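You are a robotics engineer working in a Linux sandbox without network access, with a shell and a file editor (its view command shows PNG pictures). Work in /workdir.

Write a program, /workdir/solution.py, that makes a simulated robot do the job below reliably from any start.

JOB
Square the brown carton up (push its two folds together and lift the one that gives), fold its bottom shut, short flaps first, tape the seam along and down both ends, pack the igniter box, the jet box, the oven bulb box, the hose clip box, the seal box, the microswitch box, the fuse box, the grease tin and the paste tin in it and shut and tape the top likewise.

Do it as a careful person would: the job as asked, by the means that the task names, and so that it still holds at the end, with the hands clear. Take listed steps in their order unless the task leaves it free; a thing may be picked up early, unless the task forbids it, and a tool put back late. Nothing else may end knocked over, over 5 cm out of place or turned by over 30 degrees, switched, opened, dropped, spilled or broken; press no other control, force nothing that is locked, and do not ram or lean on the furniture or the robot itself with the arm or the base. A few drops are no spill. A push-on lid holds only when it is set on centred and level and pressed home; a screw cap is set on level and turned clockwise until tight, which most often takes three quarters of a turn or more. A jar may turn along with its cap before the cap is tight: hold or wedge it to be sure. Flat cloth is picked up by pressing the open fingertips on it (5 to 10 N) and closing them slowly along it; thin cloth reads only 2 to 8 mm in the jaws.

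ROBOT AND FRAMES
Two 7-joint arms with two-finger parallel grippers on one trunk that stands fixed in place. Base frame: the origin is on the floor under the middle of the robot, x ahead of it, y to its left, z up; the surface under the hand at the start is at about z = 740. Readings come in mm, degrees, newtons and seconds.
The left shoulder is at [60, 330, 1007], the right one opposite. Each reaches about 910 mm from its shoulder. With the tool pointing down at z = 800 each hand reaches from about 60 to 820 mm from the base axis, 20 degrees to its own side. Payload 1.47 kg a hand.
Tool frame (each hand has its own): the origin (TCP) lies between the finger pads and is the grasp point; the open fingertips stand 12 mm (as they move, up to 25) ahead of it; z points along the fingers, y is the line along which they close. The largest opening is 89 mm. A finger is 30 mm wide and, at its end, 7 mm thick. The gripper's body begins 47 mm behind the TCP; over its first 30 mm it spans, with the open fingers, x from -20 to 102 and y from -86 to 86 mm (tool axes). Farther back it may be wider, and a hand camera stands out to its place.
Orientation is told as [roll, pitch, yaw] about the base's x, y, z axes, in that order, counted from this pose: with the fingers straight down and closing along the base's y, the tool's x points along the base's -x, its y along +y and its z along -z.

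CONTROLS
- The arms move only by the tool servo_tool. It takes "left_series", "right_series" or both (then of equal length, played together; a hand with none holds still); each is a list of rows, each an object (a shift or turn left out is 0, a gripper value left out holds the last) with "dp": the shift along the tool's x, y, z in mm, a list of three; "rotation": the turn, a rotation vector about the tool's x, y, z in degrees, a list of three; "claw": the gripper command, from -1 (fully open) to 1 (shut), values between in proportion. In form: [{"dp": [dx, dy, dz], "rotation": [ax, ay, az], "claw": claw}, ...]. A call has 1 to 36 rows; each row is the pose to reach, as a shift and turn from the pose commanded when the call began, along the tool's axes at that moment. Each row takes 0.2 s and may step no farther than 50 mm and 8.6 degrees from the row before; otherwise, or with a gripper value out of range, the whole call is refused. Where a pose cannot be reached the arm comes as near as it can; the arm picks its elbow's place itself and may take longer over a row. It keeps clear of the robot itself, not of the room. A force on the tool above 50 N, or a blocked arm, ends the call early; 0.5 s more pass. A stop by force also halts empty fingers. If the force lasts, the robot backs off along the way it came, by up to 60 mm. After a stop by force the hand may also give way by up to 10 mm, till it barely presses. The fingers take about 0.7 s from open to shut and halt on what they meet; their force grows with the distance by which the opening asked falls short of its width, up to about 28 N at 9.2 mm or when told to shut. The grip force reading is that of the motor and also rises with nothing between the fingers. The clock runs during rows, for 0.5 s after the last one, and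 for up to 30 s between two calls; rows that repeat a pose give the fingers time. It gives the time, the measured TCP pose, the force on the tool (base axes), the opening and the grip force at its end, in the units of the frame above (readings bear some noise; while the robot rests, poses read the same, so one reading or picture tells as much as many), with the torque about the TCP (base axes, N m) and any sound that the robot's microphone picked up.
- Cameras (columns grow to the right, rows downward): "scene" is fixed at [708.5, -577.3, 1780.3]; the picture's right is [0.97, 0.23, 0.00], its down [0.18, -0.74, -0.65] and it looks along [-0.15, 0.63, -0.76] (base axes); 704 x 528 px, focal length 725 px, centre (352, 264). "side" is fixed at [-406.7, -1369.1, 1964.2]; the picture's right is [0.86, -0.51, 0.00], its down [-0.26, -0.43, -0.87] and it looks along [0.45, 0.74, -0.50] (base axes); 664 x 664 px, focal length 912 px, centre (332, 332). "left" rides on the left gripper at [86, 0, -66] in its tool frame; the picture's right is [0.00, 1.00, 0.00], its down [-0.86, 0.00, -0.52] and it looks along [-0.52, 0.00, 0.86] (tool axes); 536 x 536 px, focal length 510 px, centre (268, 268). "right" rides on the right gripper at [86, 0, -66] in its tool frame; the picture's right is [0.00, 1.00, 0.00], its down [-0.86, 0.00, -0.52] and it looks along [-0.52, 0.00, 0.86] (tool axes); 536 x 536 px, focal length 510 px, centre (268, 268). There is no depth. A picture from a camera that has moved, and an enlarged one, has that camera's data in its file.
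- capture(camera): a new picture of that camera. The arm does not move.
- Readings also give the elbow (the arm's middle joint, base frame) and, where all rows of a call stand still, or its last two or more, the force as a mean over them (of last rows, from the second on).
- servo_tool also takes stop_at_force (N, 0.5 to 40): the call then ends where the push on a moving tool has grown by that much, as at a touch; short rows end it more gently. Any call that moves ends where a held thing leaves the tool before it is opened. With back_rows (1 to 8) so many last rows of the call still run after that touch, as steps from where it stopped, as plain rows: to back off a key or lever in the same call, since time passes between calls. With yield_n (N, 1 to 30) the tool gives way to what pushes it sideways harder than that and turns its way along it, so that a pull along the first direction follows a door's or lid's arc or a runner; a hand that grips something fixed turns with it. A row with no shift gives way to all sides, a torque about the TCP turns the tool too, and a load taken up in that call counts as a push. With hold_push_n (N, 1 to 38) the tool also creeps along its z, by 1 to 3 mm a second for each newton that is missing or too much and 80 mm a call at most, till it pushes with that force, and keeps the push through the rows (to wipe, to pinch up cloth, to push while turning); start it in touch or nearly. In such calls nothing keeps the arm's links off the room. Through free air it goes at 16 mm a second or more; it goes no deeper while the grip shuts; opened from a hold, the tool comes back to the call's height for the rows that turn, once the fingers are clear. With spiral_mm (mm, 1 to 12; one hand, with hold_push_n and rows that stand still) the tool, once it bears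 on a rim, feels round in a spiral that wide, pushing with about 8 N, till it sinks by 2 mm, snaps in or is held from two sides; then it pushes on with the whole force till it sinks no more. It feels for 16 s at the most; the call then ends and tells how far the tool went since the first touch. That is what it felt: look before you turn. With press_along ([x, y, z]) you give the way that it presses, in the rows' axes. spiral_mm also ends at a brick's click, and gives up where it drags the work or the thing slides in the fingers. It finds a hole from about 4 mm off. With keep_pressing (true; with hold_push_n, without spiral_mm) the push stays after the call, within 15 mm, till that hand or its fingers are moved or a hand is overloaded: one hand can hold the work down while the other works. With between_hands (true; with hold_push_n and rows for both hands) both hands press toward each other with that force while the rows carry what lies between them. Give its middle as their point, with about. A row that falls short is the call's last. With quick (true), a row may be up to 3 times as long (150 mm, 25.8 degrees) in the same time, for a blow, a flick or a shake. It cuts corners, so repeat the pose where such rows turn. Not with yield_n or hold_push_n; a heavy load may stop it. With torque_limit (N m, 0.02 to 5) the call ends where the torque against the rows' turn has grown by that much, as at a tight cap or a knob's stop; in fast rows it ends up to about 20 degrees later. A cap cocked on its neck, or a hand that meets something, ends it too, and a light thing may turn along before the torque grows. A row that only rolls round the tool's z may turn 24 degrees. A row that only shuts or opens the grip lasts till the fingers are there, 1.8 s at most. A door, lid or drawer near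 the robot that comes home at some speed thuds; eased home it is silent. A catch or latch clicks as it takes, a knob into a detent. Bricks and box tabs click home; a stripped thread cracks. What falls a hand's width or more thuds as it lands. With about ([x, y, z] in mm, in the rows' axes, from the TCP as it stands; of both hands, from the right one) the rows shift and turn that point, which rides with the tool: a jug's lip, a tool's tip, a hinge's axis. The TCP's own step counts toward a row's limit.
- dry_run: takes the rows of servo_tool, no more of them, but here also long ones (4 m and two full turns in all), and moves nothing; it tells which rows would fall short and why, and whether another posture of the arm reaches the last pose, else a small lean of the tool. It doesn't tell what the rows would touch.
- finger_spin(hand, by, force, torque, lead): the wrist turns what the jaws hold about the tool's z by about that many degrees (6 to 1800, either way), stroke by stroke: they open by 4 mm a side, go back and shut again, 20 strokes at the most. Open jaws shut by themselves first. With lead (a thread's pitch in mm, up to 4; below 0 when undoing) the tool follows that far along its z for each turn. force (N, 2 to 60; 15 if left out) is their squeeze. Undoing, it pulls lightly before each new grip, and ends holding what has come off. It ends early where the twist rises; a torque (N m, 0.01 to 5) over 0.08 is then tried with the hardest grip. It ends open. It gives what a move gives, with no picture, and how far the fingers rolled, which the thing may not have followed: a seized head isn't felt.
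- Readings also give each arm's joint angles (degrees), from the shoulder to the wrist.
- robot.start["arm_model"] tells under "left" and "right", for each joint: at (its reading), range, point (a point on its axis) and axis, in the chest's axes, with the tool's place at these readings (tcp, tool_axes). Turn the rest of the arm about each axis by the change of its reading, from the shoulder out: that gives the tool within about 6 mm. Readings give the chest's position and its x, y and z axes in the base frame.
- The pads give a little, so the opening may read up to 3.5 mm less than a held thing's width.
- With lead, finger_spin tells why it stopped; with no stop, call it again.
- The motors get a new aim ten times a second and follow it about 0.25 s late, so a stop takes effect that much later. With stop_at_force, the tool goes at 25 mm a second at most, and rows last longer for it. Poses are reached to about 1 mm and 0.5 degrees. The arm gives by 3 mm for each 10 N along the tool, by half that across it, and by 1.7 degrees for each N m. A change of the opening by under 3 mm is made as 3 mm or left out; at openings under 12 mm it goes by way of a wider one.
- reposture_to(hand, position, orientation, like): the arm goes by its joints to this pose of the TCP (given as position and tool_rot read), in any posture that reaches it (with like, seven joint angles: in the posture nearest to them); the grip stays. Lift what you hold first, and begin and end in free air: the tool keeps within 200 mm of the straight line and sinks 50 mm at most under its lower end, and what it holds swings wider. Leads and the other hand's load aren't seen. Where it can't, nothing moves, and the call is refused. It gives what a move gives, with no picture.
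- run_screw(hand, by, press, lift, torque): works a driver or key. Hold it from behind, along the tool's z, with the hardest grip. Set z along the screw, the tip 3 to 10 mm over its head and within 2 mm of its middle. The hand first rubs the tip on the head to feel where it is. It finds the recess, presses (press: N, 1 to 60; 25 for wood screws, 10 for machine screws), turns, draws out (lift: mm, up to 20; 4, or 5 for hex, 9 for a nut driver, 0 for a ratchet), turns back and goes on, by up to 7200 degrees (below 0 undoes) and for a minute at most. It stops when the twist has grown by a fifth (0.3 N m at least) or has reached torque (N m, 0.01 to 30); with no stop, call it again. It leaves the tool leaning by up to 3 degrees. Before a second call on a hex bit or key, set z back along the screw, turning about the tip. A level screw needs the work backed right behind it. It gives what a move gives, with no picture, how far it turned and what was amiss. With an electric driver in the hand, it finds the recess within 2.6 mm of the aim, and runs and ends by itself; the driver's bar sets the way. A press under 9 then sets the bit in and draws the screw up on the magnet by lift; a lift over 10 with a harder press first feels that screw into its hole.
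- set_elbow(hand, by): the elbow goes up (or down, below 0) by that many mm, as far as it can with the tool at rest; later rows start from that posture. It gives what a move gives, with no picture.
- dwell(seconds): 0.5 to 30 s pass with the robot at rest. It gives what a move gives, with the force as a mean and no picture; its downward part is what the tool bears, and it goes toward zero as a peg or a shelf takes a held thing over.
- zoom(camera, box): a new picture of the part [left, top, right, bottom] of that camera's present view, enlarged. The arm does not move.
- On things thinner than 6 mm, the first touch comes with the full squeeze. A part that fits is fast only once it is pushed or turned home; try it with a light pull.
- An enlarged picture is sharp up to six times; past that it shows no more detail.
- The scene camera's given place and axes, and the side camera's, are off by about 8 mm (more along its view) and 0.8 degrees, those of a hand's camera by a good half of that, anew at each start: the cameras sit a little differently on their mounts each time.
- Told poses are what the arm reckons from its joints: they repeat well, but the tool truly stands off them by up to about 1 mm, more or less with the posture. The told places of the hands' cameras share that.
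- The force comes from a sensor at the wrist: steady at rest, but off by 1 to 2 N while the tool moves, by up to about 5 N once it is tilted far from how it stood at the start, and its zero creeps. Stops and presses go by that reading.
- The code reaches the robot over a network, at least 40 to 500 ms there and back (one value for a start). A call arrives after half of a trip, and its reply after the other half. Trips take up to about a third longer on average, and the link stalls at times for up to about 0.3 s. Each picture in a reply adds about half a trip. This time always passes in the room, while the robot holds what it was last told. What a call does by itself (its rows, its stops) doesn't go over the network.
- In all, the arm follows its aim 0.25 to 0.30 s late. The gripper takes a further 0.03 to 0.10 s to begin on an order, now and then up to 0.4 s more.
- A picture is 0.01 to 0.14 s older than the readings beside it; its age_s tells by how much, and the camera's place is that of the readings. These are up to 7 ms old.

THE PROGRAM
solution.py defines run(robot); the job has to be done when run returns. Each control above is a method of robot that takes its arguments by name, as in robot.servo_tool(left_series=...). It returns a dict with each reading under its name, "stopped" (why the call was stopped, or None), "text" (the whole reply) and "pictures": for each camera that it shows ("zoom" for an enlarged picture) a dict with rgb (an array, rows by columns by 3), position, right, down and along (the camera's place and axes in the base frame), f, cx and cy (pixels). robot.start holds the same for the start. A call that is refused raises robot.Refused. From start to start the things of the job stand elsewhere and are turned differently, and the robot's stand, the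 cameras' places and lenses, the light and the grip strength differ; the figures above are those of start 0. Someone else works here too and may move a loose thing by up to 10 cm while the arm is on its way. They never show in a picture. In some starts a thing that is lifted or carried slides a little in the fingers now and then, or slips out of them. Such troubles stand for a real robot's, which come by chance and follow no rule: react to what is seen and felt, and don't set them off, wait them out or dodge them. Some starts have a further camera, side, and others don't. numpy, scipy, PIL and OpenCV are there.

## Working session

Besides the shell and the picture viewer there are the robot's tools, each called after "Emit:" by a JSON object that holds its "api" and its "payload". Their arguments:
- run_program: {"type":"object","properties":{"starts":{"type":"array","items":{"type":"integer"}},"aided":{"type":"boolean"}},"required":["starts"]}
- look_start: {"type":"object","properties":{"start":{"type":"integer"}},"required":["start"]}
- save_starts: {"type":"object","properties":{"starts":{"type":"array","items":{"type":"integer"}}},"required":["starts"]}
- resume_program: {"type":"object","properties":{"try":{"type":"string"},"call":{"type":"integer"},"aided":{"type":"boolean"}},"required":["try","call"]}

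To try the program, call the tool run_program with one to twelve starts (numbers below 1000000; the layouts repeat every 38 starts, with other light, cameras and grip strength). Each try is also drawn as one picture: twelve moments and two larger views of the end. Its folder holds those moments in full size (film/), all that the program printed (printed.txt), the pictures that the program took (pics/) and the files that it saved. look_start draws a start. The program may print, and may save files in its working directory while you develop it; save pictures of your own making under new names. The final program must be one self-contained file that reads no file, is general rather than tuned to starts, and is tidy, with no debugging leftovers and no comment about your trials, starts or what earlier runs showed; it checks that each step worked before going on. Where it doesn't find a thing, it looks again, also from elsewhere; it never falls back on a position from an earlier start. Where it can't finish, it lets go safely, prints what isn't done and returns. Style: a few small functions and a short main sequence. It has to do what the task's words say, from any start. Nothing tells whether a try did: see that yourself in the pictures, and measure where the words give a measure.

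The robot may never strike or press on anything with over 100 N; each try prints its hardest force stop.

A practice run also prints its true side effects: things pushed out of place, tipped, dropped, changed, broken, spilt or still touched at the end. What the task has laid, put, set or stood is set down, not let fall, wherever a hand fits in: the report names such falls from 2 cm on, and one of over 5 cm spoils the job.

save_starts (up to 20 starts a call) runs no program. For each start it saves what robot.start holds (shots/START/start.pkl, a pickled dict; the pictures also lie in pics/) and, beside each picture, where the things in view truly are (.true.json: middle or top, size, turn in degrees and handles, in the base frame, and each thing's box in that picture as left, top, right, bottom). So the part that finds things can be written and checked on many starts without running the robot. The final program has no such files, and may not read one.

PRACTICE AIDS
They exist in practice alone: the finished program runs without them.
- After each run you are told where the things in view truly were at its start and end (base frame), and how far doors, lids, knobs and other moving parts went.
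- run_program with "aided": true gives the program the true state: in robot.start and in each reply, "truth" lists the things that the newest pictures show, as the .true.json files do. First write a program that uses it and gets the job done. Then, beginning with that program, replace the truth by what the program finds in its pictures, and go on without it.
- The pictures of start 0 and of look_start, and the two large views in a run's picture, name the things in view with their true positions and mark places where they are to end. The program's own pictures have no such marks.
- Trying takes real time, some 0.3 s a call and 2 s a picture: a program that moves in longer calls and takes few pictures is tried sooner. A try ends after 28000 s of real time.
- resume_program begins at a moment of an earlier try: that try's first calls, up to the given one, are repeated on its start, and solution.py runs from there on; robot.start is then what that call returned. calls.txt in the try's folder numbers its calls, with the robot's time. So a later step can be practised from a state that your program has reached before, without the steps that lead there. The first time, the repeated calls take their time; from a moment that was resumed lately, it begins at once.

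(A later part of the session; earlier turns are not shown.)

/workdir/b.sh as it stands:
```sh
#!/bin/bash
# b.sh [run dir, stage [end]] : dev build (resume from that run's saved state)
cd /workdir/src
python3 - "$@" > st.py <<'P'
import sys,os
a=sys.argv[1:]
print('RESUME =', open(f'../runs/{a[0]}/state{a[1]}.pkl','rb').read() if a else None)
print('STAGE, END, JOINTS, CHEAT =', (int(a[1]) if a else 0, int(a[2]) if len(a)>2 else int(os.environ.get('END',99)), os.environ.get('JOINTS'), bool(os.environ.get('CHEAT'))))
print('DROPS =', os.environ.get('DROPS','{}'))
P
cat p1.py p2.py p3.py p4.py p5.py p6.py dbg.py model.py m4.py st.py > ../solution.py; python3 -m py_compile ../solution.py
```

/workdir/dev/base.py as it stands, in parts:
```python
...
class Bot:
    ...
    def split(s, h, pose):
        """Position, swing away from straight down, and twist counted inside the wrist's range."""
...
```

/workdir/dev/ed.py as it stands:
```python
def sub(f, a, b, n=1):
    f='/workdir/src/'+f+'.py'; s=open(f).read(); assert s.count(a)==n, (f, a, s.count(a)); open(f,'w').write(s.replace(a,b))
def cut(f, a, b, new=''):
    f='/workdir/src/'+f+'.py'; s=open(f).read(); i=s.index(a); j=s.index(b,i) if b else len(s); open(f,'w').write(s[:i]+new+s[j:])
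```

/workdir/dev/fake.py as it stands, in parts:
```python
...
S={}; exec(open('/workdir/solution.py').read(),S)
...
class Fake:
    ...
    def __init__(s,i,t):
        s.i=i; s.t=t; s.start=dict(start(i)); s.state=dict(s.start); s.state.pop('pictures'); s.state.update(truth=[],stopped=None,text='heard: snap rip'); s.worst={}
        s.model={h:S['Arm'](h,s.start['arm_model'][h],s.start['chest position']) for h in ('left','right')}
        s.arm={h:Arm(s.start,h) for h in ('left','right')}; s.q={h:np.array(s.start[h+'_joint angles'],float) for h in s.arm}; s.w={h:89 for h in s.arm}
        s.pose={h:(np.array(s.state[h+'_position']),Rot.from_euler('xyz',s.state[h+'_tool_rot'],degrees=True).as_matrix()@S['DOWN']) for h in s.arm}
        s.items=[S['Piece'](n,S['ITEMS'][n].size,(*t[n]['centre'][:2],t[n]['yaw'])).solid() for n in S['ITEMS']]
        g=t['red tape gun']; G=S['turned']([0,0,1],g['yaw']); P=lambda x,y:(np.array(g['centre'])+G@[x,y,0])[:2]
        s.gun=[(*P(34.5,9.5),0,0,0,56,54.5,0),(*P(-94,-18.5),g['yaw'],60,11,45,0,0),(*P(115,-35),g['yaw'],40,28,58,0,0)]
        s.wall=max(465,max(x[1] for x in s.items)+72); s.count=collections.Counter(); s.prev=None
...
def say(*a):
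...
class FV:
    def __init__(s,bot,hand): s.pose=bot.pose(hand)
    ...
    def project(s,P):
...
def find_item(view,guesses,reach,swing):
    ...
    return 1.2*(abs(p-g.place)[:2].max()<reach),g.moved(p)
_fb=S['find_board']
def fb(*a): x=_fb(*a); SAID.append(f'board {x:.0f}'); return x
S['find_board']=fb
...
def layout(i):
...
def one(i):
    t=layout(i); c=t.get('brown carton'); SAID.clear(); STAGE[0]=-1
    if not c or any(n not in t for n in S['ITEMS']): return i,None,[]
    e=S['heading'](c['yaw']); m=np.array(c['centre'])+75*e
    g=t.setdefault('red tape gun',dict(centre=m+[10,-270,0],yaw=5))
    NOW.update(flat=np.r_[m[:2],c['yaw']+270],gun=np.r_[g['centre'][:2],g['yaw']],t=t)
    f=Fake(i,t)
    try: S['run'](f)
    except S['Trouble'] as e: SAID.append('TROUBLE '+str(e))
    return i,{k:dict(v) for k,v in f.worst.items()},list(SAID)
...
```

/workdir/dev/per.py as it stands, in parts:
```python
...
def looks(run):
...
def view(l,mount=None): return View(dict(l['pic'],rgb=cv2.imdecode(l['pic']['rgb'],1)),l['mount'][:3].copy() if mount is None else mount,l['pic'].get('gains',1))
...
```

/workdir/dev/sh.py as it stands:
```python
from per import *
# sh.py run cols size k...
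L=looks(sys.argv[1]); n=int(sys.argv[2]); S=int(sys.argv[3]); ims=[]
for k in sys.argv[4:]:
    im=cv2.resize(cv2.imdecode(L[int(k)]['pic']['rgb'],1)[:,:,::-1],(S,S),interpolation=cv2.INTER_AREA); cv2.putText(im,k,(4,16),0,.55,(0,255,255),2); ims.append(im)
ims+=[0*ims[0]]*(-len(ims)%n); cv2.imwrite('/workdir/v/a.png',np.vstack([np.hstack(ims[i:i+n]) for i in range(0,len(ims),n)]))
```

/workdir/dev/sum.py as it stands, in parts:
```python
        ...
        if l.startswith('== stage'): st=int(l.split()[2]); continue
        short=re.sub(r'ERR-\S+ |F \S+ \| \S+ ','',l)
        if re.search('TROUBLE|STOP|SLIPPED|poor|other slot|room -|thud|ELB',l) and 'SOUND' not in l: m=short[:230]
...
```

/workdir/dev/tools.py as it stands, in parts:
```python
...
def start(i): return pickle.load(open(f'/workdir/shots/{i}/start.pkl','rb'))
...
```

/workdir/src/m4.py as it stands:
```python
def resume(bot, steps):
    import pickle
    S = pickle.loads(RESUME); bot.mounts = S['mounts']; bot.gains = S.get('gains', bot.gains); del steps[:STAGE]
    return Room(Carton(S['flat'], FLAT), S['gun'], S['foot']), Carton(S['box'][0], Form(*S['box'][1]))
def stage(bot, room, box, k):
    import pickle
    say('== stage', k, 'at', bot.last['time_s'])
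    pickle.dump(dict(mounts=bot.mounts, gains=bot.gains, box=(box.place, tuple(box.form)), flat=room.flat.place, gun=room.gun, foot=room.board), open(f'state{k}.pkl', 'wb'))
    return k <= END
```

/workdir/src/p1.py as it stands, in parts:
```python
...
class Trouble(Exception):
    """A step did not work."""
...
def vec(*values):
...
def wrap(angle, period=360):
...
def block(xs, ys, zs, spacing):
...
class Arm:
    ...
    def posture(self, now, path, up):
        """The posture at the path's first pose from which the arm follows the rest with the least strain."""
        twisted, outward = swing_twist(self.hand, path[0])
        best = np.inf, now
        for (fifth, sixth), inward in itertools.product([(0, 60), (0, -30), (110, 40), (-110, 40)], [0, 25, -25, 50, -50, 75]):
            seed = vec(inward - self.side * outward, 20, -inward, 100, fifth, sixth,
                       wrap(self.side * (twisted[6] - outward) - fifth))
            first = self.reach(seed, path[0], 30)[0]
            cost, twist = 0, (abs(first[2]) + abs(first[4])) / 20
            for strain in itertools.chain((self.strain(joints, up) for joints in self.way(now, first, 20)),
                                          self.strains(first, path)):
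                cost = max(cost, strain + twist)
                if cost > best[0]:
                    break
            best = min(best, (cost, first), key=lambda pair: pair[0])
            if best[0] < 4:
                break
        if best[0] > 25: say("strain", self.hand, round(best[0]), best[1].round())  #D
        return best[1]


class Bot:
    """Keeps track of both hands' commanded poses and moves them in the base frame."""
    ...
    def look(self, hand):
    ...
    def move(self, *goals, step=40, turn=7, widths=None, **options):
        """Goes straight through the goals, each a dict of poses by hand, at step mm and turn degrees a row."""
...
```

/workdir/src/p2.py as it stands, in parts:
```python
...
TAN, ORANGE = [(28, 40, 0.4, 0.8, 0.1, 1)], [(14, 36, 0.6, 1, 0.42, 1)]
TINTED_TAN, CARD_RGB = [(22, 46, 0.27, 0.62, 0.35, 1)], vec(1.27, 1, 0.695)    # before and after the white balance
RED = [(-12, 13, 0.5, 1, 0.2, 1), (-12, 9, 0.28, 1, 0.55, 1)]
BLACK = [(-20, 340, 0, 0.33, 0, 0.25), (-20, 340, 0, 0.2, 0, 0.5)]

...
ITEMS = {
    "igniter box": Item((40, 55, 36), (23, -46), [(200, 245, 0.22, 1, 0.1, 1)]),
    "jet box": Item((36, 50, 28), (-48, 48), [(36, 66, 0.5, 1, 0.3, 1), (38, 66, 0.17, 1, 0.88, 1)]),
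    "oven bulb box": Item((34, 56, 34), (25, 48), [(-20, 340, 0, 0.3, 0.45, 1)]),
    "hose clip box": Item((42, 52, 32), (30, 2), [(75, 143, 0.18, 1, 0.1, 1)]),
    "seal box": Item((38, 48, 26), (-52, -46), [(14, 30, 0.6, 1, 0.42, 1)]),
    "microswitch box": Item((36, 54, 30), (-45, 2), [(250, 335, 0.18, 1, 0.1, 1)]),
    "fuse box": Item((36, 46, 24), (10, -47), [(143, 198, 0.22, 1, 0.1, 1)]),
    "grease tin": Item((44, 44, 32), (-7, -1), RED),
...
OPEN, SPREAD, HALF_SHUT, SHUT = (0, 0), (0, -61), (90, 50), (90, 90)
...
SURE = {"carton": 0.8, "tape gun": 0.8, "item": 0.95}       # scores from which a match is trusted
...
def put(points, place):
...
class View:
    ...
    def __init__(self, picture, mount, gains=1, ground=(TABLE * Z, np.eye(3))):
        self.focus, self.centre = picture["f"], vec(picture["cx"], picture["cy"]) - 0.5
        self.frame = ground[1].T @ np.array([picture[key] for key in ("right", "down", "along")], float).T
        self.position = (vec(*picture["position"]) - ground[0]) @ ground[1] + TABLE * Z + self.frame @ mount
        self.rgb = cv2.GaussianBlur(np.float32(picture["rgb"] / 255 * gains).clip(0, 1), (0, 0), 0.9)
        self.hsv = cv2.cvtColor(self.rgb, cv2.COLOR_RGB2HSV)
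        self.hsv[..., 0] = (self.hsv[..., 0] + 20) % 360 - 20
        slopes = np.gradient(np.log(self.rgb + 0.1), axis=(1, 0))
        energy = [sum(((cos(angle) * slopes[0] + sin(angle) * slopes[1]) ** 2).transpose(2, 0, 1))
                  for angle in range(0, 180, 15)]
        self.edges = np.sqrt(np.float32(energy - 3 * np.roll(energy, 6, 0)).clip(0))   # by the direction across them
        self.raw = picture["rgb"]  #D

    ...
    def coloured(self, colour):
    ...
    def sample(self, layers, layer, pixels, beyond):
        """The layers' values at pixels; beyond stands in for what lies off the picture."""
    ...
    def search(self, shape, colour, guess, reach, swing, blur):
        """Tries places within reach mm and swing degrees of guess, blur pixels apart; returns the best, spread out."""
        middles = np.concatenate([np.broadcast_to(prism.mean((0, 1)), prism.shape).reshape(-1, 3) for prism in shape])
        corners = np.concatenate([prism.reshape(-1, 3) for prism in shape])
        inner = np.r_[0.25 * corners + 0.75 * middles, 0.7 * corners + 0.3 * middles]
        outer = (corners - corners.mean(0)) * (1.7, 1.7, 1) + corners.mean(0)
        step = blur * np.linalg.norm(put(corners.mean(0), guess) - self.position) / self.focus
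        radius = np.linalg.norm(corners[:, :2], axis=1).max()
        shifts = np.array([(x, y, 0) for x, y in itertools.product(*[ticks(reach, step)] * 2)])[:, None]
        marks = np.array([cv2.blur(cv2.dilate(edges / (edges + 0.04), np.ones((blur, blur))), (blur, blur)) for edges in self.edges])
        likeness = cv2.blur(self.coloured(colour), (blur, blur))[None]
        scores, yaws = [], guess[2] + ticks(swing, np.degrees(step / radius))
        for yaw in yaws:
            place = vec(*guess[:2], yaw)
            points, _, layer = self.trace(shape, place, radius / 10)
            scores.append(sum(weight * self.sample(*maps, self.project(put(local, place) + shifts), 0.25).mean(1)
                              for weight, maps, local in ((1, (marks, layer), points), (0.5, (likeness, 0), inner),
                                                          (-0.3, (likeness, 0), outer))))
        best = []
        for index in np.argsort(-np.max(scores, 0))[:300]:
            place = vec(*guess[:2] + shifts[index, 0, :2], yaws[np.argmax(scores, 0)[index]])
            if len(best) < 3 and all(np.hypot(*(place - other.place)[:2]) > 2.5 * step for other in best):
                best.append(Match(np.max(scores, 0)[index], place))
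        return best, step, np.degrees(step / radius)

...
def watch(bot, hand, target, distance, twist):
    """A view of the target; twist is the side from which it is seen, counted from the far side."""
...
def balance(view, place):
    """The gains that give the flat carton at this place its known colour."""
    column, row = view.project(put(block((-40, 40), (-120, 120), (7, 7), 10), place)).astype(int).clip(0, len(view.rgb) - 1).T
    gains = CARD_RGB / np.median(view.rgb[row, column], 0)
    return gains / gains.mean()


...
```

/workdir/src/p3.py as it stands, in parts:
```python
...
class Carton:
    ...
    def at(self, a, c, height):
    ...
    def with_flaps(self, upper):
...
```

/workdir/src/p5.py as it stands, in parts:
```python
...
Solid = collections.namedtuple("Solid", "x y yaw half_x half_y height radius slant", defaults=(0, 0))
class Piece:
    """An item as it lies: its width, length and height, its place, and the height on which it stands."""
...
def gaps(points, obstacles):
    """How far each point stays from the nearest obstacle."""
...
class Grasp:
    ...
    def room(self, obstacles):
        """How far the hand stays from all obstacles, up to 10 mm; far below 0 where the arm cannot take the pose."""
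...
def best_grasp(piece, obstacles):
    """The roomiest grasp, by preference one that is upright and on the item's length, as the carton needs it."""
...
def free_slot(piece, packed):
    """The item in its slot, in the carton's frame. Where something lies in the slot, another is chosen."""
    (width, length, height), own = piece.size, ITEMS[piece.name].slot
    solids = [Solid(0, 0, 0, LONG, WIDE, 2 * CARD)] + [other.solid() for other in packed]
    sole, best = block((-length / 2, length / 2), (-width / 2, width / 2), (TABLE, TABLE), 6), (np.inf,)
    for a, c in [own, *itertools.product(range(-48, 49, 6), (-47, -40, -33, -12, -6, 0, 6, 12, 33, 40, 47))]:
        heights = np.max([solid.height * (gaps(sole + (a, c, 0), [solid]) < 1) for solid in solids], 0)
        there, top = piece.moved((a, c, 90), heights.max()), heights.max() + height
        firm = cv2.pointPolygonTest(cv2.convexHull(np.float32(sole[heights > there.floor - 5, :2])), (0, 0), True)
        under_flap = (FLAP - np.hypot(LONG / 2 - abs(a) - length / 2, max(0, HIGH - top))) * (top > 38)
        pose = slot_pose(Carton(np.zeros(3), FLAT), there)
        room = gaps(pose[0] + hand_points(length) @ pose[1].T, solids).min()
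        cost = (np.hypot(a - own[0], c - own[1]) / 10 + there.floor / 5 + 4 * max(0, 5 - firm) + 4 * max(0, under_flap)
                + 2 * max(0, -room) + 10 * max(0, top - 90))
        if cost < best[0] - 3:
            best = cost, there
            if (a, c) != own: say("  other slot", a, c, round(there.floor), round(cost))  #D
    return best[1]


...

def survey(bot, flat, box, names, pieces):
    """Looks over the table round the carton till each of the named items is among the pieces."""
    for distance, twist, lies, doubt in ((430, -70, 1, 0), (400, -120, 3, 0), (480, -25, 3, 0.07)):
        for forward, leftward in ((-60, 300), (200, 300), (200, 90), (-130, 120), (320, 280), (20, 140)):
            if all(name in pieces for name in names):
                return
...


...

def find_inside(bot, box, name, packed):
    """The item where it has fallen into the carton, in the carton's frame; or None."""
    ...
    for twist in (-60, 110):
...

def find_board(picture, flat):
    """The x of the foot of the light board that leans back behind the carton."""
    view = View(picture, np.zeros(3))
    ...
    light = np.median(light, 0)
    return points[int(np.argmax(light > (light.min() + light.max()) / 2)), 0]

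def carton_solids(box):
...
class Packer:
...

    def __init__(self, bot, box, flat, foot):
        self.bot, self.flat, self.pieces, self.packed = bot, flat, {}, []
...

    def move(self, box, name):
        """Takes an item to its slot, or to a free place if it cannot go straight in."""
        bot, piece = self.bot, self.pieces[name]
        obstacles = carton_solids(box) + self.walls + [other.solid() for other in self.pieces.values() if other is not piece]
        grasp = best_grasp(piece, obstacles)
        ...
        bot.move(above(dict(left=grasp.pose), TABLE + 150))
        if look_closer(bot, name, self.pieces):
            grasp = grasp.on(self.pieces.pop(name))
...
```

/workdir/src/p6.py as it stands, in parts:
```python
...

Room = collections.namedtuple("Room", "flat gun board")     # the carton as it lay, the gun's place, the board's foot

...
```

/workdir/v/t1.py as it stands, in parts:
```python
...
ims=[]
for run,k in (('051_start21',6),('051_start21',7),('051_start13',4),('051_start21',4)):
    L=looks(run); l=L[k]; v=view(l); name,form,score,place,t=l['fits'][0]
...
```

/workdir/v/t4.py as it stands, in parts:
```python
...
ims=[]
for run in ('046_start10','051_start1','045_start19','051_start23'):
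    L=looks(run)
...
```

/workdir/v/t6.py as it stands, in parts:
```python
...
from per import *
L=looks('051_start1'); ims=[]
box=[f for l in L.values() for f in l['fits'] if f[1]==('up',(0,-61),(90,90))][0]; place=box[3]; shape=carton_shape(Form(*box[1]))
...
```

```bash
cd /workdir && grep -vE "see .*(box|tin) |picked|side .* room|^strain" runs/053*/log.txt | sed -E 's/ERR-\S+ |F \S+ \| \S+ //g; s/stopped in row.*//' | cut -c1-150
```

```text
== stage 4 at 534.9
#576 spread back_t=-104 front_t=-104 (498, 207, 792, -6, 90)
#583 spread rest back_t=-60 front_t=-61 (497, 207, 792, -6, 90)
   see 3 carton ((0, -61), (90, 90)) 1.17 err 1.2 -1.1 1.2
   see 3 carton ((0, 0), (90, 90)) 0.96 err 0.4 -2.9 0.9
#617 SOUND front_t=-61 (497, 207, 792, -6, 90) heard: thud
#617 TROUBLE dropped at [  18. -169.  211.] [486. 300. 951.] front_t=-61 (497, 207, 792, -6, 90) heard: thud
   see 5 carton ((0, -61), (90, 90)) 1.17 err 1.6 -0.9 1.2
STUCK ['igniter box']
#729 long front_t=19 back_t=18 (498, 207, 792, -6, 90)
#731 long rest front_t=2 (496, 207, 792, -6, 90)
   see 19 carton ((0, 0), (90, 90)) 1.07 err 0.1 -3.7 0.9
   see 19 carton ((0, -61), (90, 90)) 0.89 err -0.6 -1.7 1.6
#766 shifted front_t=2 -6, -1]/0 (496, 156, 798, -5, 90)
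   see 20 carton ((0, 0), (90, 90)) 1.07 err 0.5 -2.8 2.0
   see 20 carton ((0, 0), (90, 90)) 1.08 err 0.7 -1.0 0.8
STUCK ['igniter box']
#805   down -1 54.3 front_t=2 (494, 156, 792, -5, 90) 
#833 shifted front_t=2 -7, -2]/1 (500, 206, 799, -5, 91)
   see 22 carton ((0, 0), (90, 90)) 1.09 err 1.1 -3.1 0.3
   see 22 carton ((0, 0), (90, 90)) 1.08 err 1.7 -3.1 0.3
#874 spread front_t=-105 back_t=-104 (499, 205, 792, -6, 90)
#880 spread rest back_t=-61 front_t=-61 (498, 205, 792, -6, 90)
   see 23 carton ((0, -61), (90, 90)) 1.16 err 2.1 0.5 1.3
   see 23 carton ((0, 0), (90, 90)) 0.96 err 1.9 -2.0 0.8
#913 TROUBLE dropped at [  18. -108.  211.] [483. 238. 951.] front_t=-61 (499, 205, 792, -6, 90)
   see 25 carton ((0, -61), (90, 90)) 1.12 err 1.7 1.2 1.5
  inside igniter box 0.98 [-8. 17. 40.]
  other slot -48 -47 7 11
#1053   down -3 49.7 front_t=-61 (499, 205, 792, -6, 90) 
  other slot -48 -47 35 133
  other slot -42 -47 35 114
  other slot -36 -47 35 95
  other slot -30 -47 35 74
  other slot -24 6 47 71
  other slot -18 6 47 47
  other slot -12 6 47 24
  other slot -6 6 47 15
  other slot 18 -47 7 11
#1081 SOUND front_t=-61 back_t=-61 (499, 205, 792, -6, 90) heard: thud
#1081 TROUBLE dropped at [ 14. -47. 209.] [482. 177. 950.] front_t=-61 back_t=-61 (499, 205, 792, -6, 90) heard: thud
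   see 47 carton ((0, -61), (90, 90)) 1.13 err 1.5 -0.7 1.1
poor free place 4.215101069849396
  high way
poor free place 1.6581306220209377
  high way
poor free place 4.771295868351672
  high way
#1153 TROUBLE the oven bulb box is no longer where it was [845. 313. 889.] front_t=-61 (499, 205, 792, -6, 90)
   see 56 carton ((0, -61), (90, 90)) 1.13 err 1.8 0.0 1.3
poor free place 4.515122329619629
  high way
#1204 TROUBLE the oven bulb box is no longer where it was [798. 258. 890.] front_t=-61 (499, 205, 792, -6, 90)
   see 63 carton ((0, -61), (90, 90)) 1.12 err 1.6 0.1 1.4
poor free place 3.747249681360934
  high way
#1307 TROUBLE the oven bulb box is no longer where it was [797. 194. 891.] front_t=-61 (499, 205, 792, -6, 90)
   see 80 carton ((0, -61), (90, 90)) 1.12 err 1.9 0.4 1.4
  high way
#1401 TROUBLE the oven bulb box is no longer where it was [797. 182. 891.] front_t=-61 (499, 205, 792, -6, 90)
   see 97 carton ((0, -61), (90, 90)) 1.11 err 2.0 0.6 1.4
poor free place 3.8903073419326404
  high way
#1449 TROUBLE the oven bulb box is no longer where it was [797. 254. 889.] front_t=-61 (499, 205, 792, -6, 90)
   see 104 carton ((0, -61), (90, 90)) 1.10 err 2.0 0.8 1.4
poor free place 3.462035603114117
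  high way
#1548 TROUBLE the oven bulb box is no longer where it was [797. 194. 890.] front_t=-61 (499, 205, 792, -6, 90)
   see 121 carton ((0, -61), (90, 90)) 1.10 err 2.0 0.9 1.5
poor free place 2.842947397311569
  high way
#1645 TROUBLE the oven bulb box is no longer where it was [797. 194. 890.] front_t=-61 (499, 205, 792, -6, 90)
   see 138 carton ((0, -61), (90, 90)) 1.11 err 1.9 0.8 1.3
poor free place 3.2038987278938578
  high way
#1740 TROUBLE the oven bulb box is no longer where it was [798. 332. 890.] front_t=-61 (499, 205, 792, -6, 90)
   see 154 carton ((0, -61), (90, 90)) 1.10 err 2.1 1.1 1.5
poor free place 3.375547763937554
  high way
#1842 TROUBLE the oven bulb box is no longer where it was [796. 194. 890.] front_t=-61 (499, 205, 792, -6, 90)
   see 171 carton ((0, -61), (90, 90)) 1.11 err 2.0 0.7 1.2
poor free place 3.6357772146393756
  high way
#1940 TROUBLE the oven bulb box is no longer where it was [797. 193. 890.] front_t=-61 (499, 205, 792, -6, 90)
   see 188 carton ((0, -61), (90, 90)) 1.11 err 2.0 0.9 1.5
poor free place 3.4427773260489047
  high way
#2039 TROUBLE the oven bulb box is no longer where it was [797. 194. 890.] front_t=-61 (499, 205, 792, -6, 90)
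   see 205 carton ((0, -61), (90, 90)) 1.10 err 2.0 0.6 1.2
poor free place 2.9426735641958146
  high way
#2137 TROUBLE the oven bulb box is no longer where it was [797. 194. 891.] front_t=-61 (499, 205, 792, -6, 90)
   see 222 carton ((0, -61), (90, 90)) 1.10 err 1.9 0.5 1.4
poor free place 3.076865088501002
  high way
#2237 TROUBLE the oven bulb box is no longer where it was [797. 193. 889.] front_t=-61 (499, 205, 792, -6, 90)
   see 239 carton ((0, -61), (90, 90)) 1.11 err 1.8 0.6 1.3
poor free place 3.2102238001147896
  high way
#2341 TROUBLE the oven bulb box is no longer where it was [797. 193. 890.] front_t=-61 (499, 205, 792, -6, 90)
   see 256 carton ((0, -61), (90, 90)) 1.11 err 2.0 0.8 1.4
poor free place 3.3164678526694473
  high way
#2446 TROUBLE the oven bulb box is no longer where it was [797. 195. 890.] front_t=-61 (499, 205, 792, -6, 90)
   see 273 carton ((0, -61), (90, 90)) 1.11 err 2.0 0.7 1.4
poor free place 3.208794529351934
  high way
#2544 TROUBLE the oven bulb box is no longer where it was [797. 195. 890.] front_t=-61 (499, 205, 792, -6, 90)
   see 290 carton ((0, -61), (90, 90)) 1.12 err 1.9 0.7 1.2
poor free place 2.916394742787098
  high way
  high way
#2654 STOP right_t=49 front_t=-61 3, -14]/1 (526, 204, 828, -6, 89) the left wrist leant on something, up to 37 N hardest press of base, trunk or arm 
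#2654 TROUBLE 
   see 307 carton ((0, -61), (90, 90)) 0.99 err 0.2 0.4 0.4
poor free place 3.5225690742386746
  high way
#2759 TROUBLE the oven bulb box is no longer where it was [800. 193. 891.] right_t=23 front_t=-61 (499, 203, 792, -6, 90) hardest press of base, trunk
   see 324 carton ((0, -61), (90, 90)) 1.00 err 1.3 0.3 1.1
poor free place 3.0859264207995523
  high way
#2863 TROUBLE the oven bulb box is no longer where it was [799. 193. 890.] right_t=23 front_t=-61 (499, 203, 792, -6, 90) hardest press of base, trunk
   see 341 carton ((0, -61), (90, 90)) 1.00 err 1.5 0.3 1.1
poor free place 3.562447590850603
  high way
  high way
#2972 TROUBLE something was in the hand's way [800. 194. 796.] right_t=23 front_t=-61 (499, 203, 792, -6, 90) hardest press of base, trunk or arm so f
   see 358 carton ((0, -61), (90, 90)) 1.00 err 1.0 -0.1 1.2
poor free place 3.1227759005101063
  high way
  high way
#3083 TROUBLE something was in the hand's way [804. 236. 797.] right_t=23 front_t=-61 (499, 203, 792, -6, 90) hardest press of base, trunk or arm so f
   see 375 carton ((0, -61), (90, 90)) 1.00 err 1.4 -0.3 1.2
poor free place 5.824723856321015
  high way
#3186 TROUBLE the oven bulb box is no longer where it was [801. 194. 890.] right_t=23 front_t=-61 (499, 203, 792, -6, 90) hardest press of base, trunk
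   see 392 carton ((0, -61), (90, 90)) 1.00 err 0.3 0.3 0.4
  high way
#3294 TROUBLE the oven bulb box is no longer where it was [801. 182. 891.] right_t=23 front_t=-61 (499, 203, 792, -6, 90) hardest press of base, trunk
   see 409 carton ((0, -61), (90, 90)) 0.99 err 0.2 0.5 0.3
poor free place 3.456991889750185
  high way
#3398 TROUBLE the oven bulb box is no longer where it was [800. 138. 889.] right_t=23 front_t=-61 (499, 203, 792, -6, 90) hardest press of base, trunk
   see 426 carton ((0, -61), (90, 90)) 0.99 err 0.2 0.5 0.3
poor free place 5.454050999763126
  high way
#3499 TROUBLE the oven bulb box is no longer where it was [802. 342. 891.] right_t=23 front_t=-61 (499, 203, 792, -6, 90) hardest press of base, trunk
   see 442 carton ((0, -61), (90, 90)) 1.00 err 1.2 0.2 1.2
poor free place 4.960593422122173
  high way
  high way
#3611 TROUBLE the fingers did not close on the item [805. 345. 781.] right_t=23 front_t=-61 ELB[318.2, 402.0, 1138.1][24.1, -330.8, 1303.2] (499, 203,
   see 458 carton ((0, -61), (90, 90)) 1.00 err -0.1 0.4 0.3
poor free place -15.938535088601881
  high way
#3714 TROUBLE the oven bulb box is no longer where it was [810. 186. 890.] right_t=23 front_t=-61 (499, 203, 792, -6, 90) hardest press of base, trunk
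   see 475 carton ((0, -61), (90, 90)) 1.00 err -0.0 0.8 0.5
poor free place 3.482196684520325
  high way
  high way
#3825 TROUBLE something was in the hand's way [812. 224. 796.] right_t=23 front_t=-61 (499, 203, 792, -6, 90) hardest press of base, trunk or arm so f
   see 492 carton ((0, -61), (90, 90)) 0.99 err 1.2 0.6 1.2
poor free place 8.153107743982666
  high way
#3897 TROUBLE the oven bulb box is no longer where it was [824. 171. 890.] right_t=23 front_t=-61 (499, 203, 792, -6, 90) hardest press of base, trunk
   see 503 carton ((0, -61), (90, 90)) 1.00 err -0.0 0.7 0.4
poor free place 5.932505558070432
  high way
#4003 TROUBLE the oven bulb box is no longer where it was [813. 183. 890.] right_t=23 front_t=-61 (499, 203, 792, -6, 90) hardest press of base, trunk
   see 520 carton ((0, -61), (90, 90)) 0.99 err 1.2 0.9 1.2
poor free place -15.496153699750138
  high way
#4109 TROUBLE the oven bulb box is no longer where it was [811. 185. 890.] right_t=23 front_t=-61 (499, 203, 792, -6, 90) hardest press of base, trunk
   see 537 carton ((0, -61), (90, 90)) 0.99 err -0.1 0.5 0.3
poor free place 4.771295868351672
  high way
#4215 TROUBLE the oven bulb box is no longer where it was [812. 183. 892.] right_t=23 front_t=-61 (499, 203, 792, -6, 90) hardest press of base, trunk
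   see 554 carton ((0, -61), (90, 90)) 1.00 err 0.1 0.7 0.5
poor free place 5.431816395588925
  high way
poor free place 7.785394213548582
  high way
poor free place -18.721307528711094
  high way
#4337 TROUBLE the oven bulb box is no longer where it was [844. 188. 890.] right_t=23 front_t=-61 (499, 203, 792, -6, 90) hardest press of base, trunk
   see 573 carton ((0, -61), (90, 90)) 1.00 err 0.2 0.6 0.3
#4349 TROUBLE FINAL not packed: oven bulb box, hose clip box, seal box, microswitch box, fuse box, grease tin, paste tin front_t=-61 right_t=23 back_t
```

```bash
cd /workdir && python3 - <<'E'
import sys; sys.path.insert(0,'/workdir/dev')
from per import *
L=looks('053_start10')
for name in ('oven bulb box','igniter box'):
    F=[(round(float(f[2]),2),k,f[3].round().tolist(),f[1] and f[1][1]) for k,l in L.items() if k<125 and (k>47 if 'bulb' in name else 5<k<45) for f in l['fits'] if f[0]==name and f[2]>0.72]
    print(name,sorted(F,reverse=True)[:22])
E
python3 dev/sh.py 053_start10 4 330 6 18 45 46 53 54 55 21
```

```text
oven bulb box [(1.33, 116, [487.0, 181.0, 71.0], None), (1.33, 101, [485.0, 182.0, 70.0], None), (1.33, 67, [486.0, 182.0, 70.0], None), (1.33, 51, [485.0, 182.0, 70.0], None), (1.32, 92, [486.0, 181.0, 71.0], None), (1.32, 84, [485.0, 182.0, 70.0], None), (1.32, 60, [485.0, 182.0, 70.0], None), (1.31, 108, [486.0, 182.0, 70.0], None), (1.29, 75, [486.0, 181.0, 71.0], None), (1.26, 110, [483.0, 183.0, 71.0], None), (1.23, 73, [488.0, 181.0, 70.0], None), (1.23, 69, [483.0, 183.0, 71.0], None), (1.22, 90, [488.0, 181.0, 71.0], None), (1.21, 86, [483.0, 182.0, 70.0], None), (1.2, 114, [488.0, 181.0, 71.0], None), (1.07, 119, [812.0, 194.0, 1.0], None), (1.07, 78, [812.0, 194.0, 1.0], None), (1.07, 54, [859.0, 310.0, -11.0], None), (1.02, 77, [739.0,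 275.0, -62.0], (34, 34, 56)), (1.01, 95, [813.0, 184.0, 96.0], (34, 34, 56)), (0.99, 118, [739.0, 274.0, 28.0], (34, 34, 56)), (0.99, 61, [813.0, 257.0, -0.0], None)]
igniter box [(1.25, 21, [479.0, 279.0, -90.0], None), (1.24, 24, [550.0, 367.0, -29.0], None), (1.19, 44, [500.0, 112.0, 94.0], (36, 55, 40)), (1.15, 18, [478.0, 281.0, -89.0], None), (1.01, 41, [496.0, 115.0, 85.0], None), (0.79, 26, [478.0, 522.0, 81.0], None), (0.79, 6, [478.0, 522.0, 81.0], None), (0.78, 35, [502.0, 115.0, -80.0], None), (0.75, 32, [477.0, 521.0, 79.0], None), (0.75, 12, [477.0, 521.0, 79.0], None), (0.73, 39, [741.0, 275.0, -63.0], (36, 40, 55))]
```

View /workdir/v/a.png

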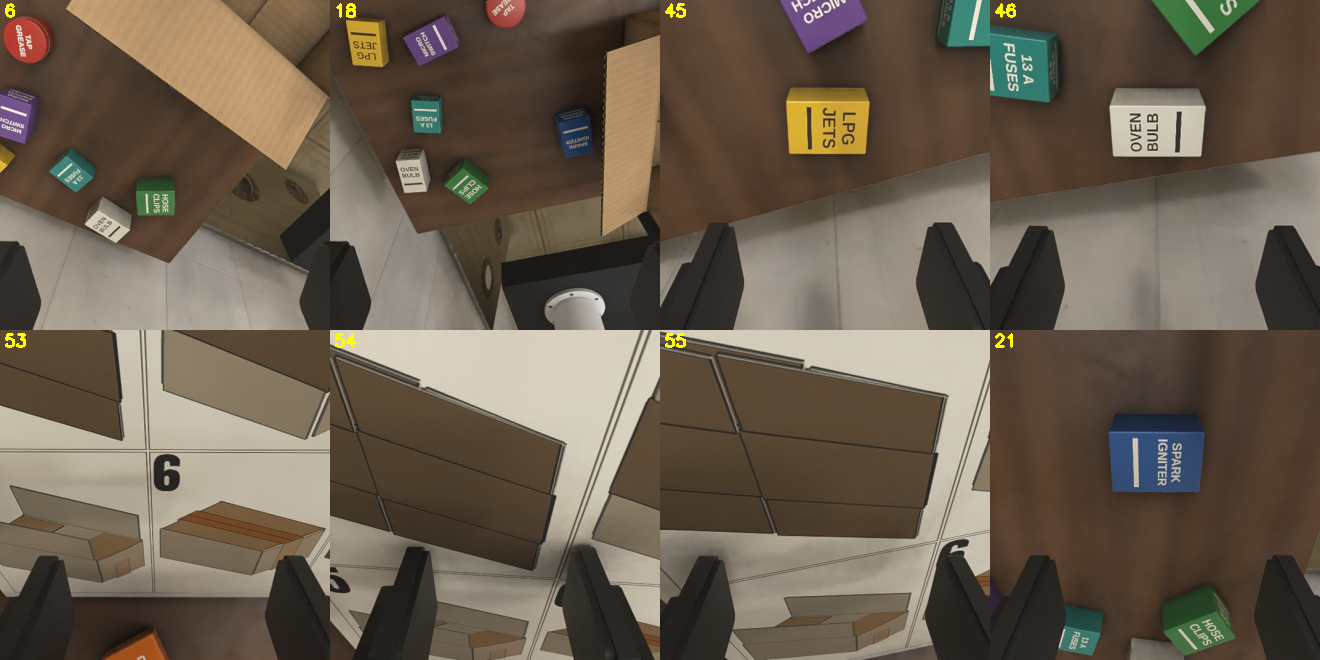

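```bash
cd /workdir && cat > v/t7.py <<'E'
import sys,glob; sys.path.insert(0,'/workdir/dev')
from per import *
D=collections.defaultdict(list)
for run in sorted(glob.glob('runs/04[3-6]_*')+glob.glob('runs/051_*')):
    try: L=looks(run[5:]); l=L[2]; name,form,score,place,t=l['fits'][0]; assert form[0]=='flat'
    except Exception as e: continue
    g=balance(view(l),place)
    for k,l in L.items():
        if l['hand']!='left': continue
        l['pic']['gains']=g; v=None
        for name,form,score,place,t in l['fits']:
            if name in ITEMS and t is not None and abs(place-t)[:2].max()<4 and not form:
                v=v or view(l); w,le,h=ITEMS[name].size; P=put(block((-le*0+-w*.33,w*.33),(-le*.33,le*.33),(h,h),3),place); px=v.project(P).round().astype(int).clip(0,535)
                D[name].append([*np.median(v.hsv[px[:,1],px[:,0]],0),score,v.coloured(ITEMS[name].colour)[px[:,1],px[:,0]].mean()])
for n,a in D.items():
    a=np.array(a); print(n,len(a),*[c+str(np.percentile(a[:,i],[0,5,50,95,100]).round(2 if i else 0).tolist()) for i,c in enumerate(('h','s','v','sc','share'))])
E
python3 v/t7.py | sed -E 's/([0-9]\.[0-9]{2})[0-9]+/\1/g; s/\.0([],])/\1/g; s/, /,/g'; cat > v/t8.py <<'E'
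import sys; sys.argv=['x']; sys.path.insert(0,'/workdir/dev')
from fake import *
out=[]
for i in range(38):
    t=layout(i); c=t.get('brown carton')
    if not c: continue
    m=np.array(c['centre'])+75*S['heading'](c['yaw']); flat=S['Carton'](np.r_[m[:2],c['yaw']+270],S['FLAT'])
    f=[_ for _ in (S['find_board'](start(j)['pictures']['scene'],flat) for j in (i,i+38))]
    it=sorted((round(f[0]-t[n]['centre'][0]),round(t[n]['centre'][1]-m[1])) for n in S['ITEMS'] if n in t and t[n]['centre'][1]<m[1]+260 and t[n]['centre'][0]>f[0]-50)
    out.append(f'{i}:{f[0]-m[0]:.0f}/{f[1]-m[0]:.0f}{it or ""}')
print(' '.join(out).replace(', ',','))
E
python3 v/t8.py
```

```text
igniter box 25 h[217,217,218,218,219] s[0.3,0.34,0.55,0.59,0.61] v[0.42,0.44,0.51,0.63,0.65] sc[1.13,1.15,1.25,1.31,1.32] share[0.66,0.7,0.76,0.83,0.84]
jet box 29 h[42,42,43,44,44] s[0.62,0.68,0.73,0.78,0.79] v[0.58,0.58,0.68,0.8,0.88] sc[0.48,1.23,1.32,1.36,1.37] share[0.83,0.84,0.92,1,1]
oven bulb box 29 h[40,41,44,46,46] s[0.1,0.1,0.11,0.15,0.15] v[0.6,0.62,0.76,0.9,0.93] sc[0.75,0.86,1.29,1.39,1.39] share[0.69,0.76,0.83,0.93,0.93]
hose clip box 31 h[98,105,115,122,125] s[0.14,0.16,0.34,0.47,0.49] v[0.36,0.41,0.49,0.79,0.91] sc[0.57,0.84,1.24,1.29,1.32] share[0.31,0.43,0.8,0.85,0.87]
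seal box 31 h[19,21,23,24,26] s[0.34,0.36,0.69,0.77,0.77] v[0.59,0.6,0.72,0.92,1] sc[0.56,0.71,1.2,1.33,1.35] share[0,0,0.61,0.72,0.74]
microswitch box 40 h[271,273,275,279,279] s[0.1,0.11,0.35,0.42,0.45] v[0.33,0.36,0.47,0.63,0.72] sc[0.65,0.94,1.19,1.29,1.3] share[0.17,0.22,0.74,0.78,0.79]
fuse box 41 h[161,163,168,171,173] s[0.26,0.35,0.45,0.57,0.61] v[0.35,0.36,0.45,0.64,0.7] sc[0.65,1.05,1.23,1.31,1.31] share[0.61,0.63,0.72,0.79,0.9]
grease tin 51 h[4,5,5,6,11] s[0.4,0.45,0.67,0.69,0.7] v[0.41,0.47,0.59,0.72,0.76] sc[0.65,0.8,1.1,1.17,1.2] share[0.48,0.71,0.79,0.83,0.85]
paste tin 44 h[38,38,42,44,44] s[0.07,0.07,0.1,0.12,0.13] v[0.15,0.19,0.25,0.34,0.44] sc[0.63,0.93,1.08,1.16,1.17] share[0.58,0.61,0.77,0.84,0.89]Traceback (most recent call last):
  File "/workdir/v/t8.py", line 8, in <module>
    f=[_ for _ in (S['find_board'](start(j)['pictures']['scene'],flat) for j in (i,i+38))]
                  ^^^^^^^^^^^^^^^^^^^^^^^^^^^^^^^^^^^^^^^^^^^^^^^^^^^^^^^^^^^^^^^^^^^^^^^
  File "/workdir/v/t8.py", line 8, in <genexpr>
    f=[_ for _ in (S['find_board'](start(j)['pictures']['scene'],flat) for j in (i,i+38))]
                                   ~~~~~^^^
  File "/workdir/dev/tools.py", line 31, in start
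    def start(i): return pickle.load(open(f'/workdir/shots/{i}/start.pkl','rb'))
                                     ~~~~^^^^^^^^^^^^^^^^^^^^^^^^^^^^^^^^^^^^^^
FileNotFoundError: [Errno 2] No such file or directory: '/workdir/shots/38/start.pkl'
```

```bash
cd /workdir && sed -i 's/for j in (i,i+38))/for j in (i,i))/; s|{f\[0\]-m\[0\]:.0f}/{f\[1\]-m\[0\]:.0f}|{f[0]-m[0]:.0f}|' v/t8.py && python3 v/t8.py
```

```text
0:239[(6,253),(43,88)] 1:262 3:289 5:286 6:304 7:200 8:271 9:298[(50,99)] 10:256[(33,93)] 11:322 12:206 13:221[(-51,242)] 14:271 15:280 16:245 17:313 18:236[(38,189)] 19:289 20:268 21:268 22:230 23:248 24:262 25:254[(33,97)] 26:268[(45,171)] 27:280[(44,113)] 29:215 30:174[(40,138)] 31:277[(44,247)] 32:313 33:227 35:259 36:259 37:227
```

```bash
cd /workdir && python3 - <<'E'
import sys; sys.path.insert(0,'/workdir/dev')
from ed import *
sub('p2','''[(200, 245, 0.22, 1, 0.1, 1)]''','''[(200, 240, 0.18, 1, 0.1, 1)]''')
sub('p2','''[(36, 66, 0.5, 1, 0.3, 1), (38, 66, 0.17, 1, 0.88, 1)]''','''[(37, 60, 0.5, 1, 0.3, 1), (38, 60, 0.24, 1, 0.85, 1)]''')
sub('p2','''[(-20, 340, 0, 0.3, 0.45, 1)]''','''[(25, 70, 0, 0.23, 0.45, 1)]''')
sub('p2','''[(75, 143, 0.18, 1, 0.1, 1)]''','''[(75, 143, 0.11, 1, 0.1, 1)]''')
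sub('p2','''[(14, 30, 0.6, 1, 0.42, 1)]''','''[(15, 29, 0.58, 1, 0.35, 1), (15, 28, 0.28, 1, 0.8, 1)]''')
sub('p2','''[(250, 335, 0.18, 1, 0.1, 1)]''','''[(250, 335, 0.08, 1, 0.3, 1), (250, 335, 0.18, 1, 0.1, 1)]''')
sub('p2','''[(143, 198, 0.22, 1, 0.1, 1)]''','''[(143, 198, 0.16, 1, 0.1, 1)]''')
sub('p2','''        self.raw =''','''        self.barred = []    # solids in which nothing is sought
        self.raw =''')
sub('p2','''        best = []
        for index''','''        if self.barred:
            scores = np.array(scores) - (gaps(put(0 * Z, guess) + shifts[:, 0], self.barred) < 0)
        best = []
        for index''')
cut('p5','def survey(','def find_inside(')
sub('p5','''    """The x of the foot of the light board that leans back behind the carton."""''','''    """The light board that leans back behind the carton."""''')
sub('p5','''    return points[int(np.argmax(light > (light.min() + light.max()) / 2)), 0]''','''    foot = points[int(np.argmax(light > (light.min() + light.max()) / 2)), 0]
    return Solid(foot + 290, flat.place[1] - 200, 0, 300, 405, 280, slant=0.55)''')
cut('p5','''    def __init__(self, bot, box, flat, foot):''','''    def move(self, box, name):''','''    def __init__(self, bot, box, flat, board):
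        self.bot, self.flat, self.pieces, self.packed = bot, flat, {}, []
        self.bounds, self.spread = [board], carton_solids(box.with_flaps(SPREAD))
        self.survey(box)
        corners = [flat.at(a, c, 0)[:2] for a in (-126, 126) for c in (-185, 0)]
        self.ground = cv2.convexHull(np.float32(corners + [piece.place[:2] for piece in self.pieces.values()]))
        self.bounds += [Solid(500, max(465, self.ground[..., 1].max() + 72) + 500, 0, 900, 500, 900),   # the wall
                        Solid(self.ground[..., 0].min() - 580, 0, 0, 500, 900, 1)]                      # beyond the table

    def waiting(self):
        return [name for name in ITEMS if all(piece.name != name for piece in self.packed)]

    def missing(self):
        return [name for name in self.waiting() if name not in self.pieces]

    def survey(self, box):
        """Looks over the table round the carton till no item is missing."""
        for distance, twist, lies, doubt in ((430, -70, 1, 0), (400, -120, 3, 0), (480, -25, 3, 0.05)):
            for forward, leftward in ((-60, 300), (200, 300), (200, 90), (-130, 120), (320, 280), (20, 140)):
                if not self.missing():
                    return
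                guess = vec(np.clip(self.flat.place[0] + forward, 430, 800), min(400, self.flat.place[1] + leftward), 0)
                view = watch(self.bot, "left", put(15 * Z, guess), distance, twist)
                view.barred = self.bounds + carton_solids(box)[:1]
                found = [find_item(view, Piece(name, ITEMS[name].size, guess).lies()[:lies], 170, 90) for name in self.missing()]
                for score, piece in sorted(found, key=lambda pair: -pair[0]):
                    in_view = np.linalg.norm(view.project(put(15 * Z, piece.place)) - view.centre) < 225
                    alone = all(np.hypot(*(piece.place - other.place)[:2]) > 25 for other in self.pieces.values())
                    if score > SURE["item"] - doubt and in_view and alone:
                        self.pieces[piece.name] = piece

    def look_closer(self, name):
        """Measures an item and its neighbours from above it; tells whether it lies as was thought."""
        view, before = self.bot.look("left"), self.pieces[name]
        view.barred = self.bounds
        for other in list(self.pieces.values()):
            if other is not before and np.hypot(*(other.place - before.place)[:2]) < 90:
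                score, seen = find_item(view, [other], 6, 5)
                self.pieces[other.name] = seen if score > SURE["item"] else other
        score, seen = find_item(view, [before], 10, 10)
        if score < SURE["item"]:
            score, seen = find_item(view, before.lies(), 90, 90)
        self.pieces[name], change = seen, seen.place - before.place
        same = seen.size == before.size and np.hypot(*change[:2]) < 12 and abs(wrap(change[2], 180)) < 12
        if score < SURE["item"] - 0.2 * same:
            raise Trouble(f"the {name} is no longer where it was")
        return same

    def stuck(self, box):
        """Looks for the missing items; returns those that spread flaps hide or keep the hand from."""
        if self.missing() and self.missing()[0] == self.waiting()[0]:
            self.packed += filter(None, [find_inside(self.bot, box, self.missing()[0], self.packed)])
        self.survey(box)
        near = [piece for piece in self.pieces.values() if gaps(put(0 * Z, piece.place)[None], self.spread) < 100]
        return self.missing() + [piece.name for piece in near if best_grasp(piece, self.spread).room(self.spread) < 0]

''')
sub('p5','carton_solids(box) + self.walls +','carton_solids(box) + self.bounds +')
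sub('p5','if look_closer(bot, name, self.pieces):','if self.look_closer(name):')
sub('p6',"the gun's place, the board's foot","the gun's place, the board")
sub('m4',"S['gun'], S['foot'])","S['gun'], Solid(*S['foot']) if np.ndim(S['foot']) else Solid(S['foot'] + 290, S['flat'][1] - 200, 0, 300, 405, 280, slant=0.55))")
sub('m4',"foot=room.board","foot=tuple(room.board)")
sub('p5','''            if (a, c) != own: say("  other slot", a, c, round(there.floor), round(cost))  #D
''','')
sub('p5','''    return best[1]


def way_over''','''    if tuple(best[1].place[:2]) != own: say("  other slot", piece.name, best[1].place[:2], round(best[1].floor), round(best[0]))  #D
    return best[1]


def way_over''')
s=open('dev/fake.py').read().replace("SAID.append(f'board {x:.0f}'); ",""); open('dev/fake.py','w').write(s)
E
cat > v/t9.py <<'E'
import sys,glob; sys.path.insert(0,'/workdir/dev')
from per import *
# colour-patch test inside the carton: present vs absent items, on the end-of-packing pictures and others
for run in ('046_start10','046_start27','045_start12','045_start19','051_start1','051_start21','051_start23'):
    L=looks(run); l=L[2]; g=balance(view(l),l['fits'][0][3]); box=[f for l in L.values() for f in l['fits'] if f[1]==('up',(0,-61),(90,90))][0][3]
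    mx=collections.defaultdict(float); n=0
    for k,l in L.items():
        if l['hand']=='left' and not l['fits'] and l['pose'][0][2]>940 and np.hypot(*(l['pose'][0]-box)[:2])<90 and l['time']<1100 and l['time']>500:
            l['pic']['gains']=g; v=view(l); spots=block((-95,95),(-60,60),(40,40),4); px=v.project(put(spots,box)); ok=px[:,1]<260; n+=1
            for name in ITEMS:
                t=l['truth'].get(name)
                if t is None or np.hypot(*(vec(*t['centre'])-box)[:2])>120:
                    s=v.sample(cv2.GaussianBlur(v.coloured(ITEMS[name].colour),(0,0),12*1.4)[None],0,px[ok],0)
                    if len(s): mx[name]=max(mx[name],s.max())
    print(run,n,{k.split()[0]:round(float(x),2) for k,x in mx.items() if x>.15})
E
python3 v/t9.py; DROPS='{1:-175,3:-128,5:-60,7:-160,9:-10,11:-145}' END=5 ./b.sh 046_start10 4 5
```

```text
046_start10 10 {'paste': 0.92}
046_start27 9 {'paste': 0.56}
045_start12 10 {'paste': 0.82}
045_start19 10 {'paste': 0.47}
051_start1 10 {'paste': 0.9}
051_start21 10 {'paste': 0.54}
051_start23 10 {'paste': 0.82}
```

```bash
cd /workdir && cat > v/t10.py <<'E'
import sys,glob; sys.path.insert(0,'/workdir/dev')
from per import *
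ims=[]
for run in ('046_start10','051_start1'):
    L=looks(run); l=L[2]; g=balance(view(l),l['fits'][0][3]); box=[f for l in L.values() for f in l['fits'] if f[1]==('up',(0,-61),(90,90))][0][3]; R=[]
    for k,l in L.items():
        if l['hand']=='left' and not l['fits'] and l['pose'][0][2]>940 and np.hypot(*(l['pose'][0]-box)[:2])<90 and 500<l['time']<1100:
            l['pic']['gains']=g; v=view(l); px=v.project(put(block((-95,95),(-60,60),(40,40),4),box)); px=px[px[:,1]<260]
            s=v.sample(cv2.GaussianBlur(v.coloured(BLACK),(0,0),17)[None],0,px,0); R.append((s.max(),k,px[s.argmax()],v))
    for s,k,p,v in sorted(R,key=lambda r:-r[0])[:2]:
        im=v.raw[:,:,::-1].copy(); cv2.circle(im,tuple(p.astype(int).tolist()),12,(0,255,0),2); ims.append(cv2.resize(im,(300,300))); print(k,round(s,2),v.hsv[int(p[1]),int(p[0])].tolist())
cv2.imwrite('v/a.png',np.hstack(ims))
E
python3 v/t10.py
```

```text
40 0.91 [40.472412109375, 0.1404554545879364, 0.27824270725250244]
44 0.73 [37.70783233642578, 0.14595866203308105, 0.21232326328754425]
44 0.9 [35.8859977722168, 0.157272607088089, 0.43822261691093445]
48 0.72 [83.58617401123047, 0.06643455475568771, 0.07828225195407867]
```

View /workdir/v/a.png

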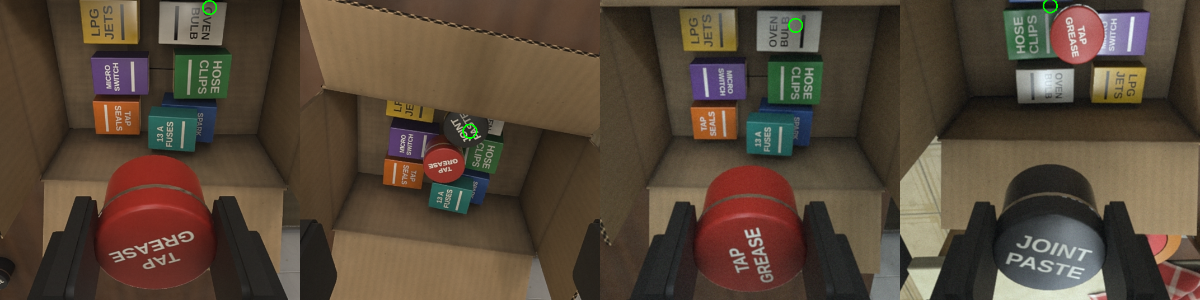

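```bash
cd /workdir && python3 - <<'E'
import sys; sys.path.insert(0,'/workdir/dev')
from ed import *
sub('p2','vec(1.27, 1, 0.695)','vec(0.62, 0.488, 0.339)')
sub('p2','''    gains = CARD_RGB / np.median(view.rgb[row, column], 0)
    return gains / gains.mean()''','''    return CARD_RGB / np.median(view.rgb[row, column], 0)''')
sub('p2','BLACK = [(-20, 340, 0, 0.33, 0, 0.25), (-20, 340, 0, 0.2, 0, 0.5)]','BLACK = [(-20, 340, 0, 0.33, 0, 0.25), (-20, 340, 0, 0.2, 0, 0.37)]')
E
python3 v/t7.py | sed -E 's/([0-9]\.[0-9]{2})[0-9]+/\1/g; s/\.0([],])/\1/g; s/, /,/g; s/h\[.* v\[/v[/; s/sc\[.*share/share/'; python3 v/t9.py | tr '\n' ' '
```

```text
igniter box 25 v[0.44,0.45,0.52,0.57,0.6] share[0.7,0.74,0.8,0.85,0.86]
jet box 29 v[0.58,0.59,0.66,0.75,0.77] share[0.84,0.85,0.91,1,1]
oven bulb box 29 v[0.65,0.66,0.73,0.86,0.89] share[0.66,0.73,0.86,0.93,0.93]
hose clip box 31 v[0.36,0.43,0.47,0.73,0.79] share[0.55,0.64,0.89,0.94,0.97]
seal box 31 v[0.6,0.6,0.71,0.85,0.94] share[0.16,0.36,0.72,0.88,0.94]
microswitch box 40 v[0.35,0.37,0.44,0.68,0.75] share[0.56,0.59,0.85,0.92,0.92]
fuse box 41 v[0.35,0.37,0.45,0.56,0.64] share[0.69,0.7,0.8,0.9,0.92]
grease tin 51 v[0.45,0.47,0.55,0.71,0.79] share[0.49,0.71,0.79,0.83,0.85]
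paste tin 44 v[0.16,0.19,0.23,0.34,0.37] share[0.5,0.53,0.66,0.75,0.78]
046_start10 10 {'paste': 0.33} 046_start27 9 {'paste': 0.37} 045_start12 10 {'paste': 0.31} 045_start19 10 {'paste': 0.39} 051_start1 10 {'paste': 0.47} 051_start21 10 {'paste': 0.37} 051_start23 10 {'paste': 0.41} 
```

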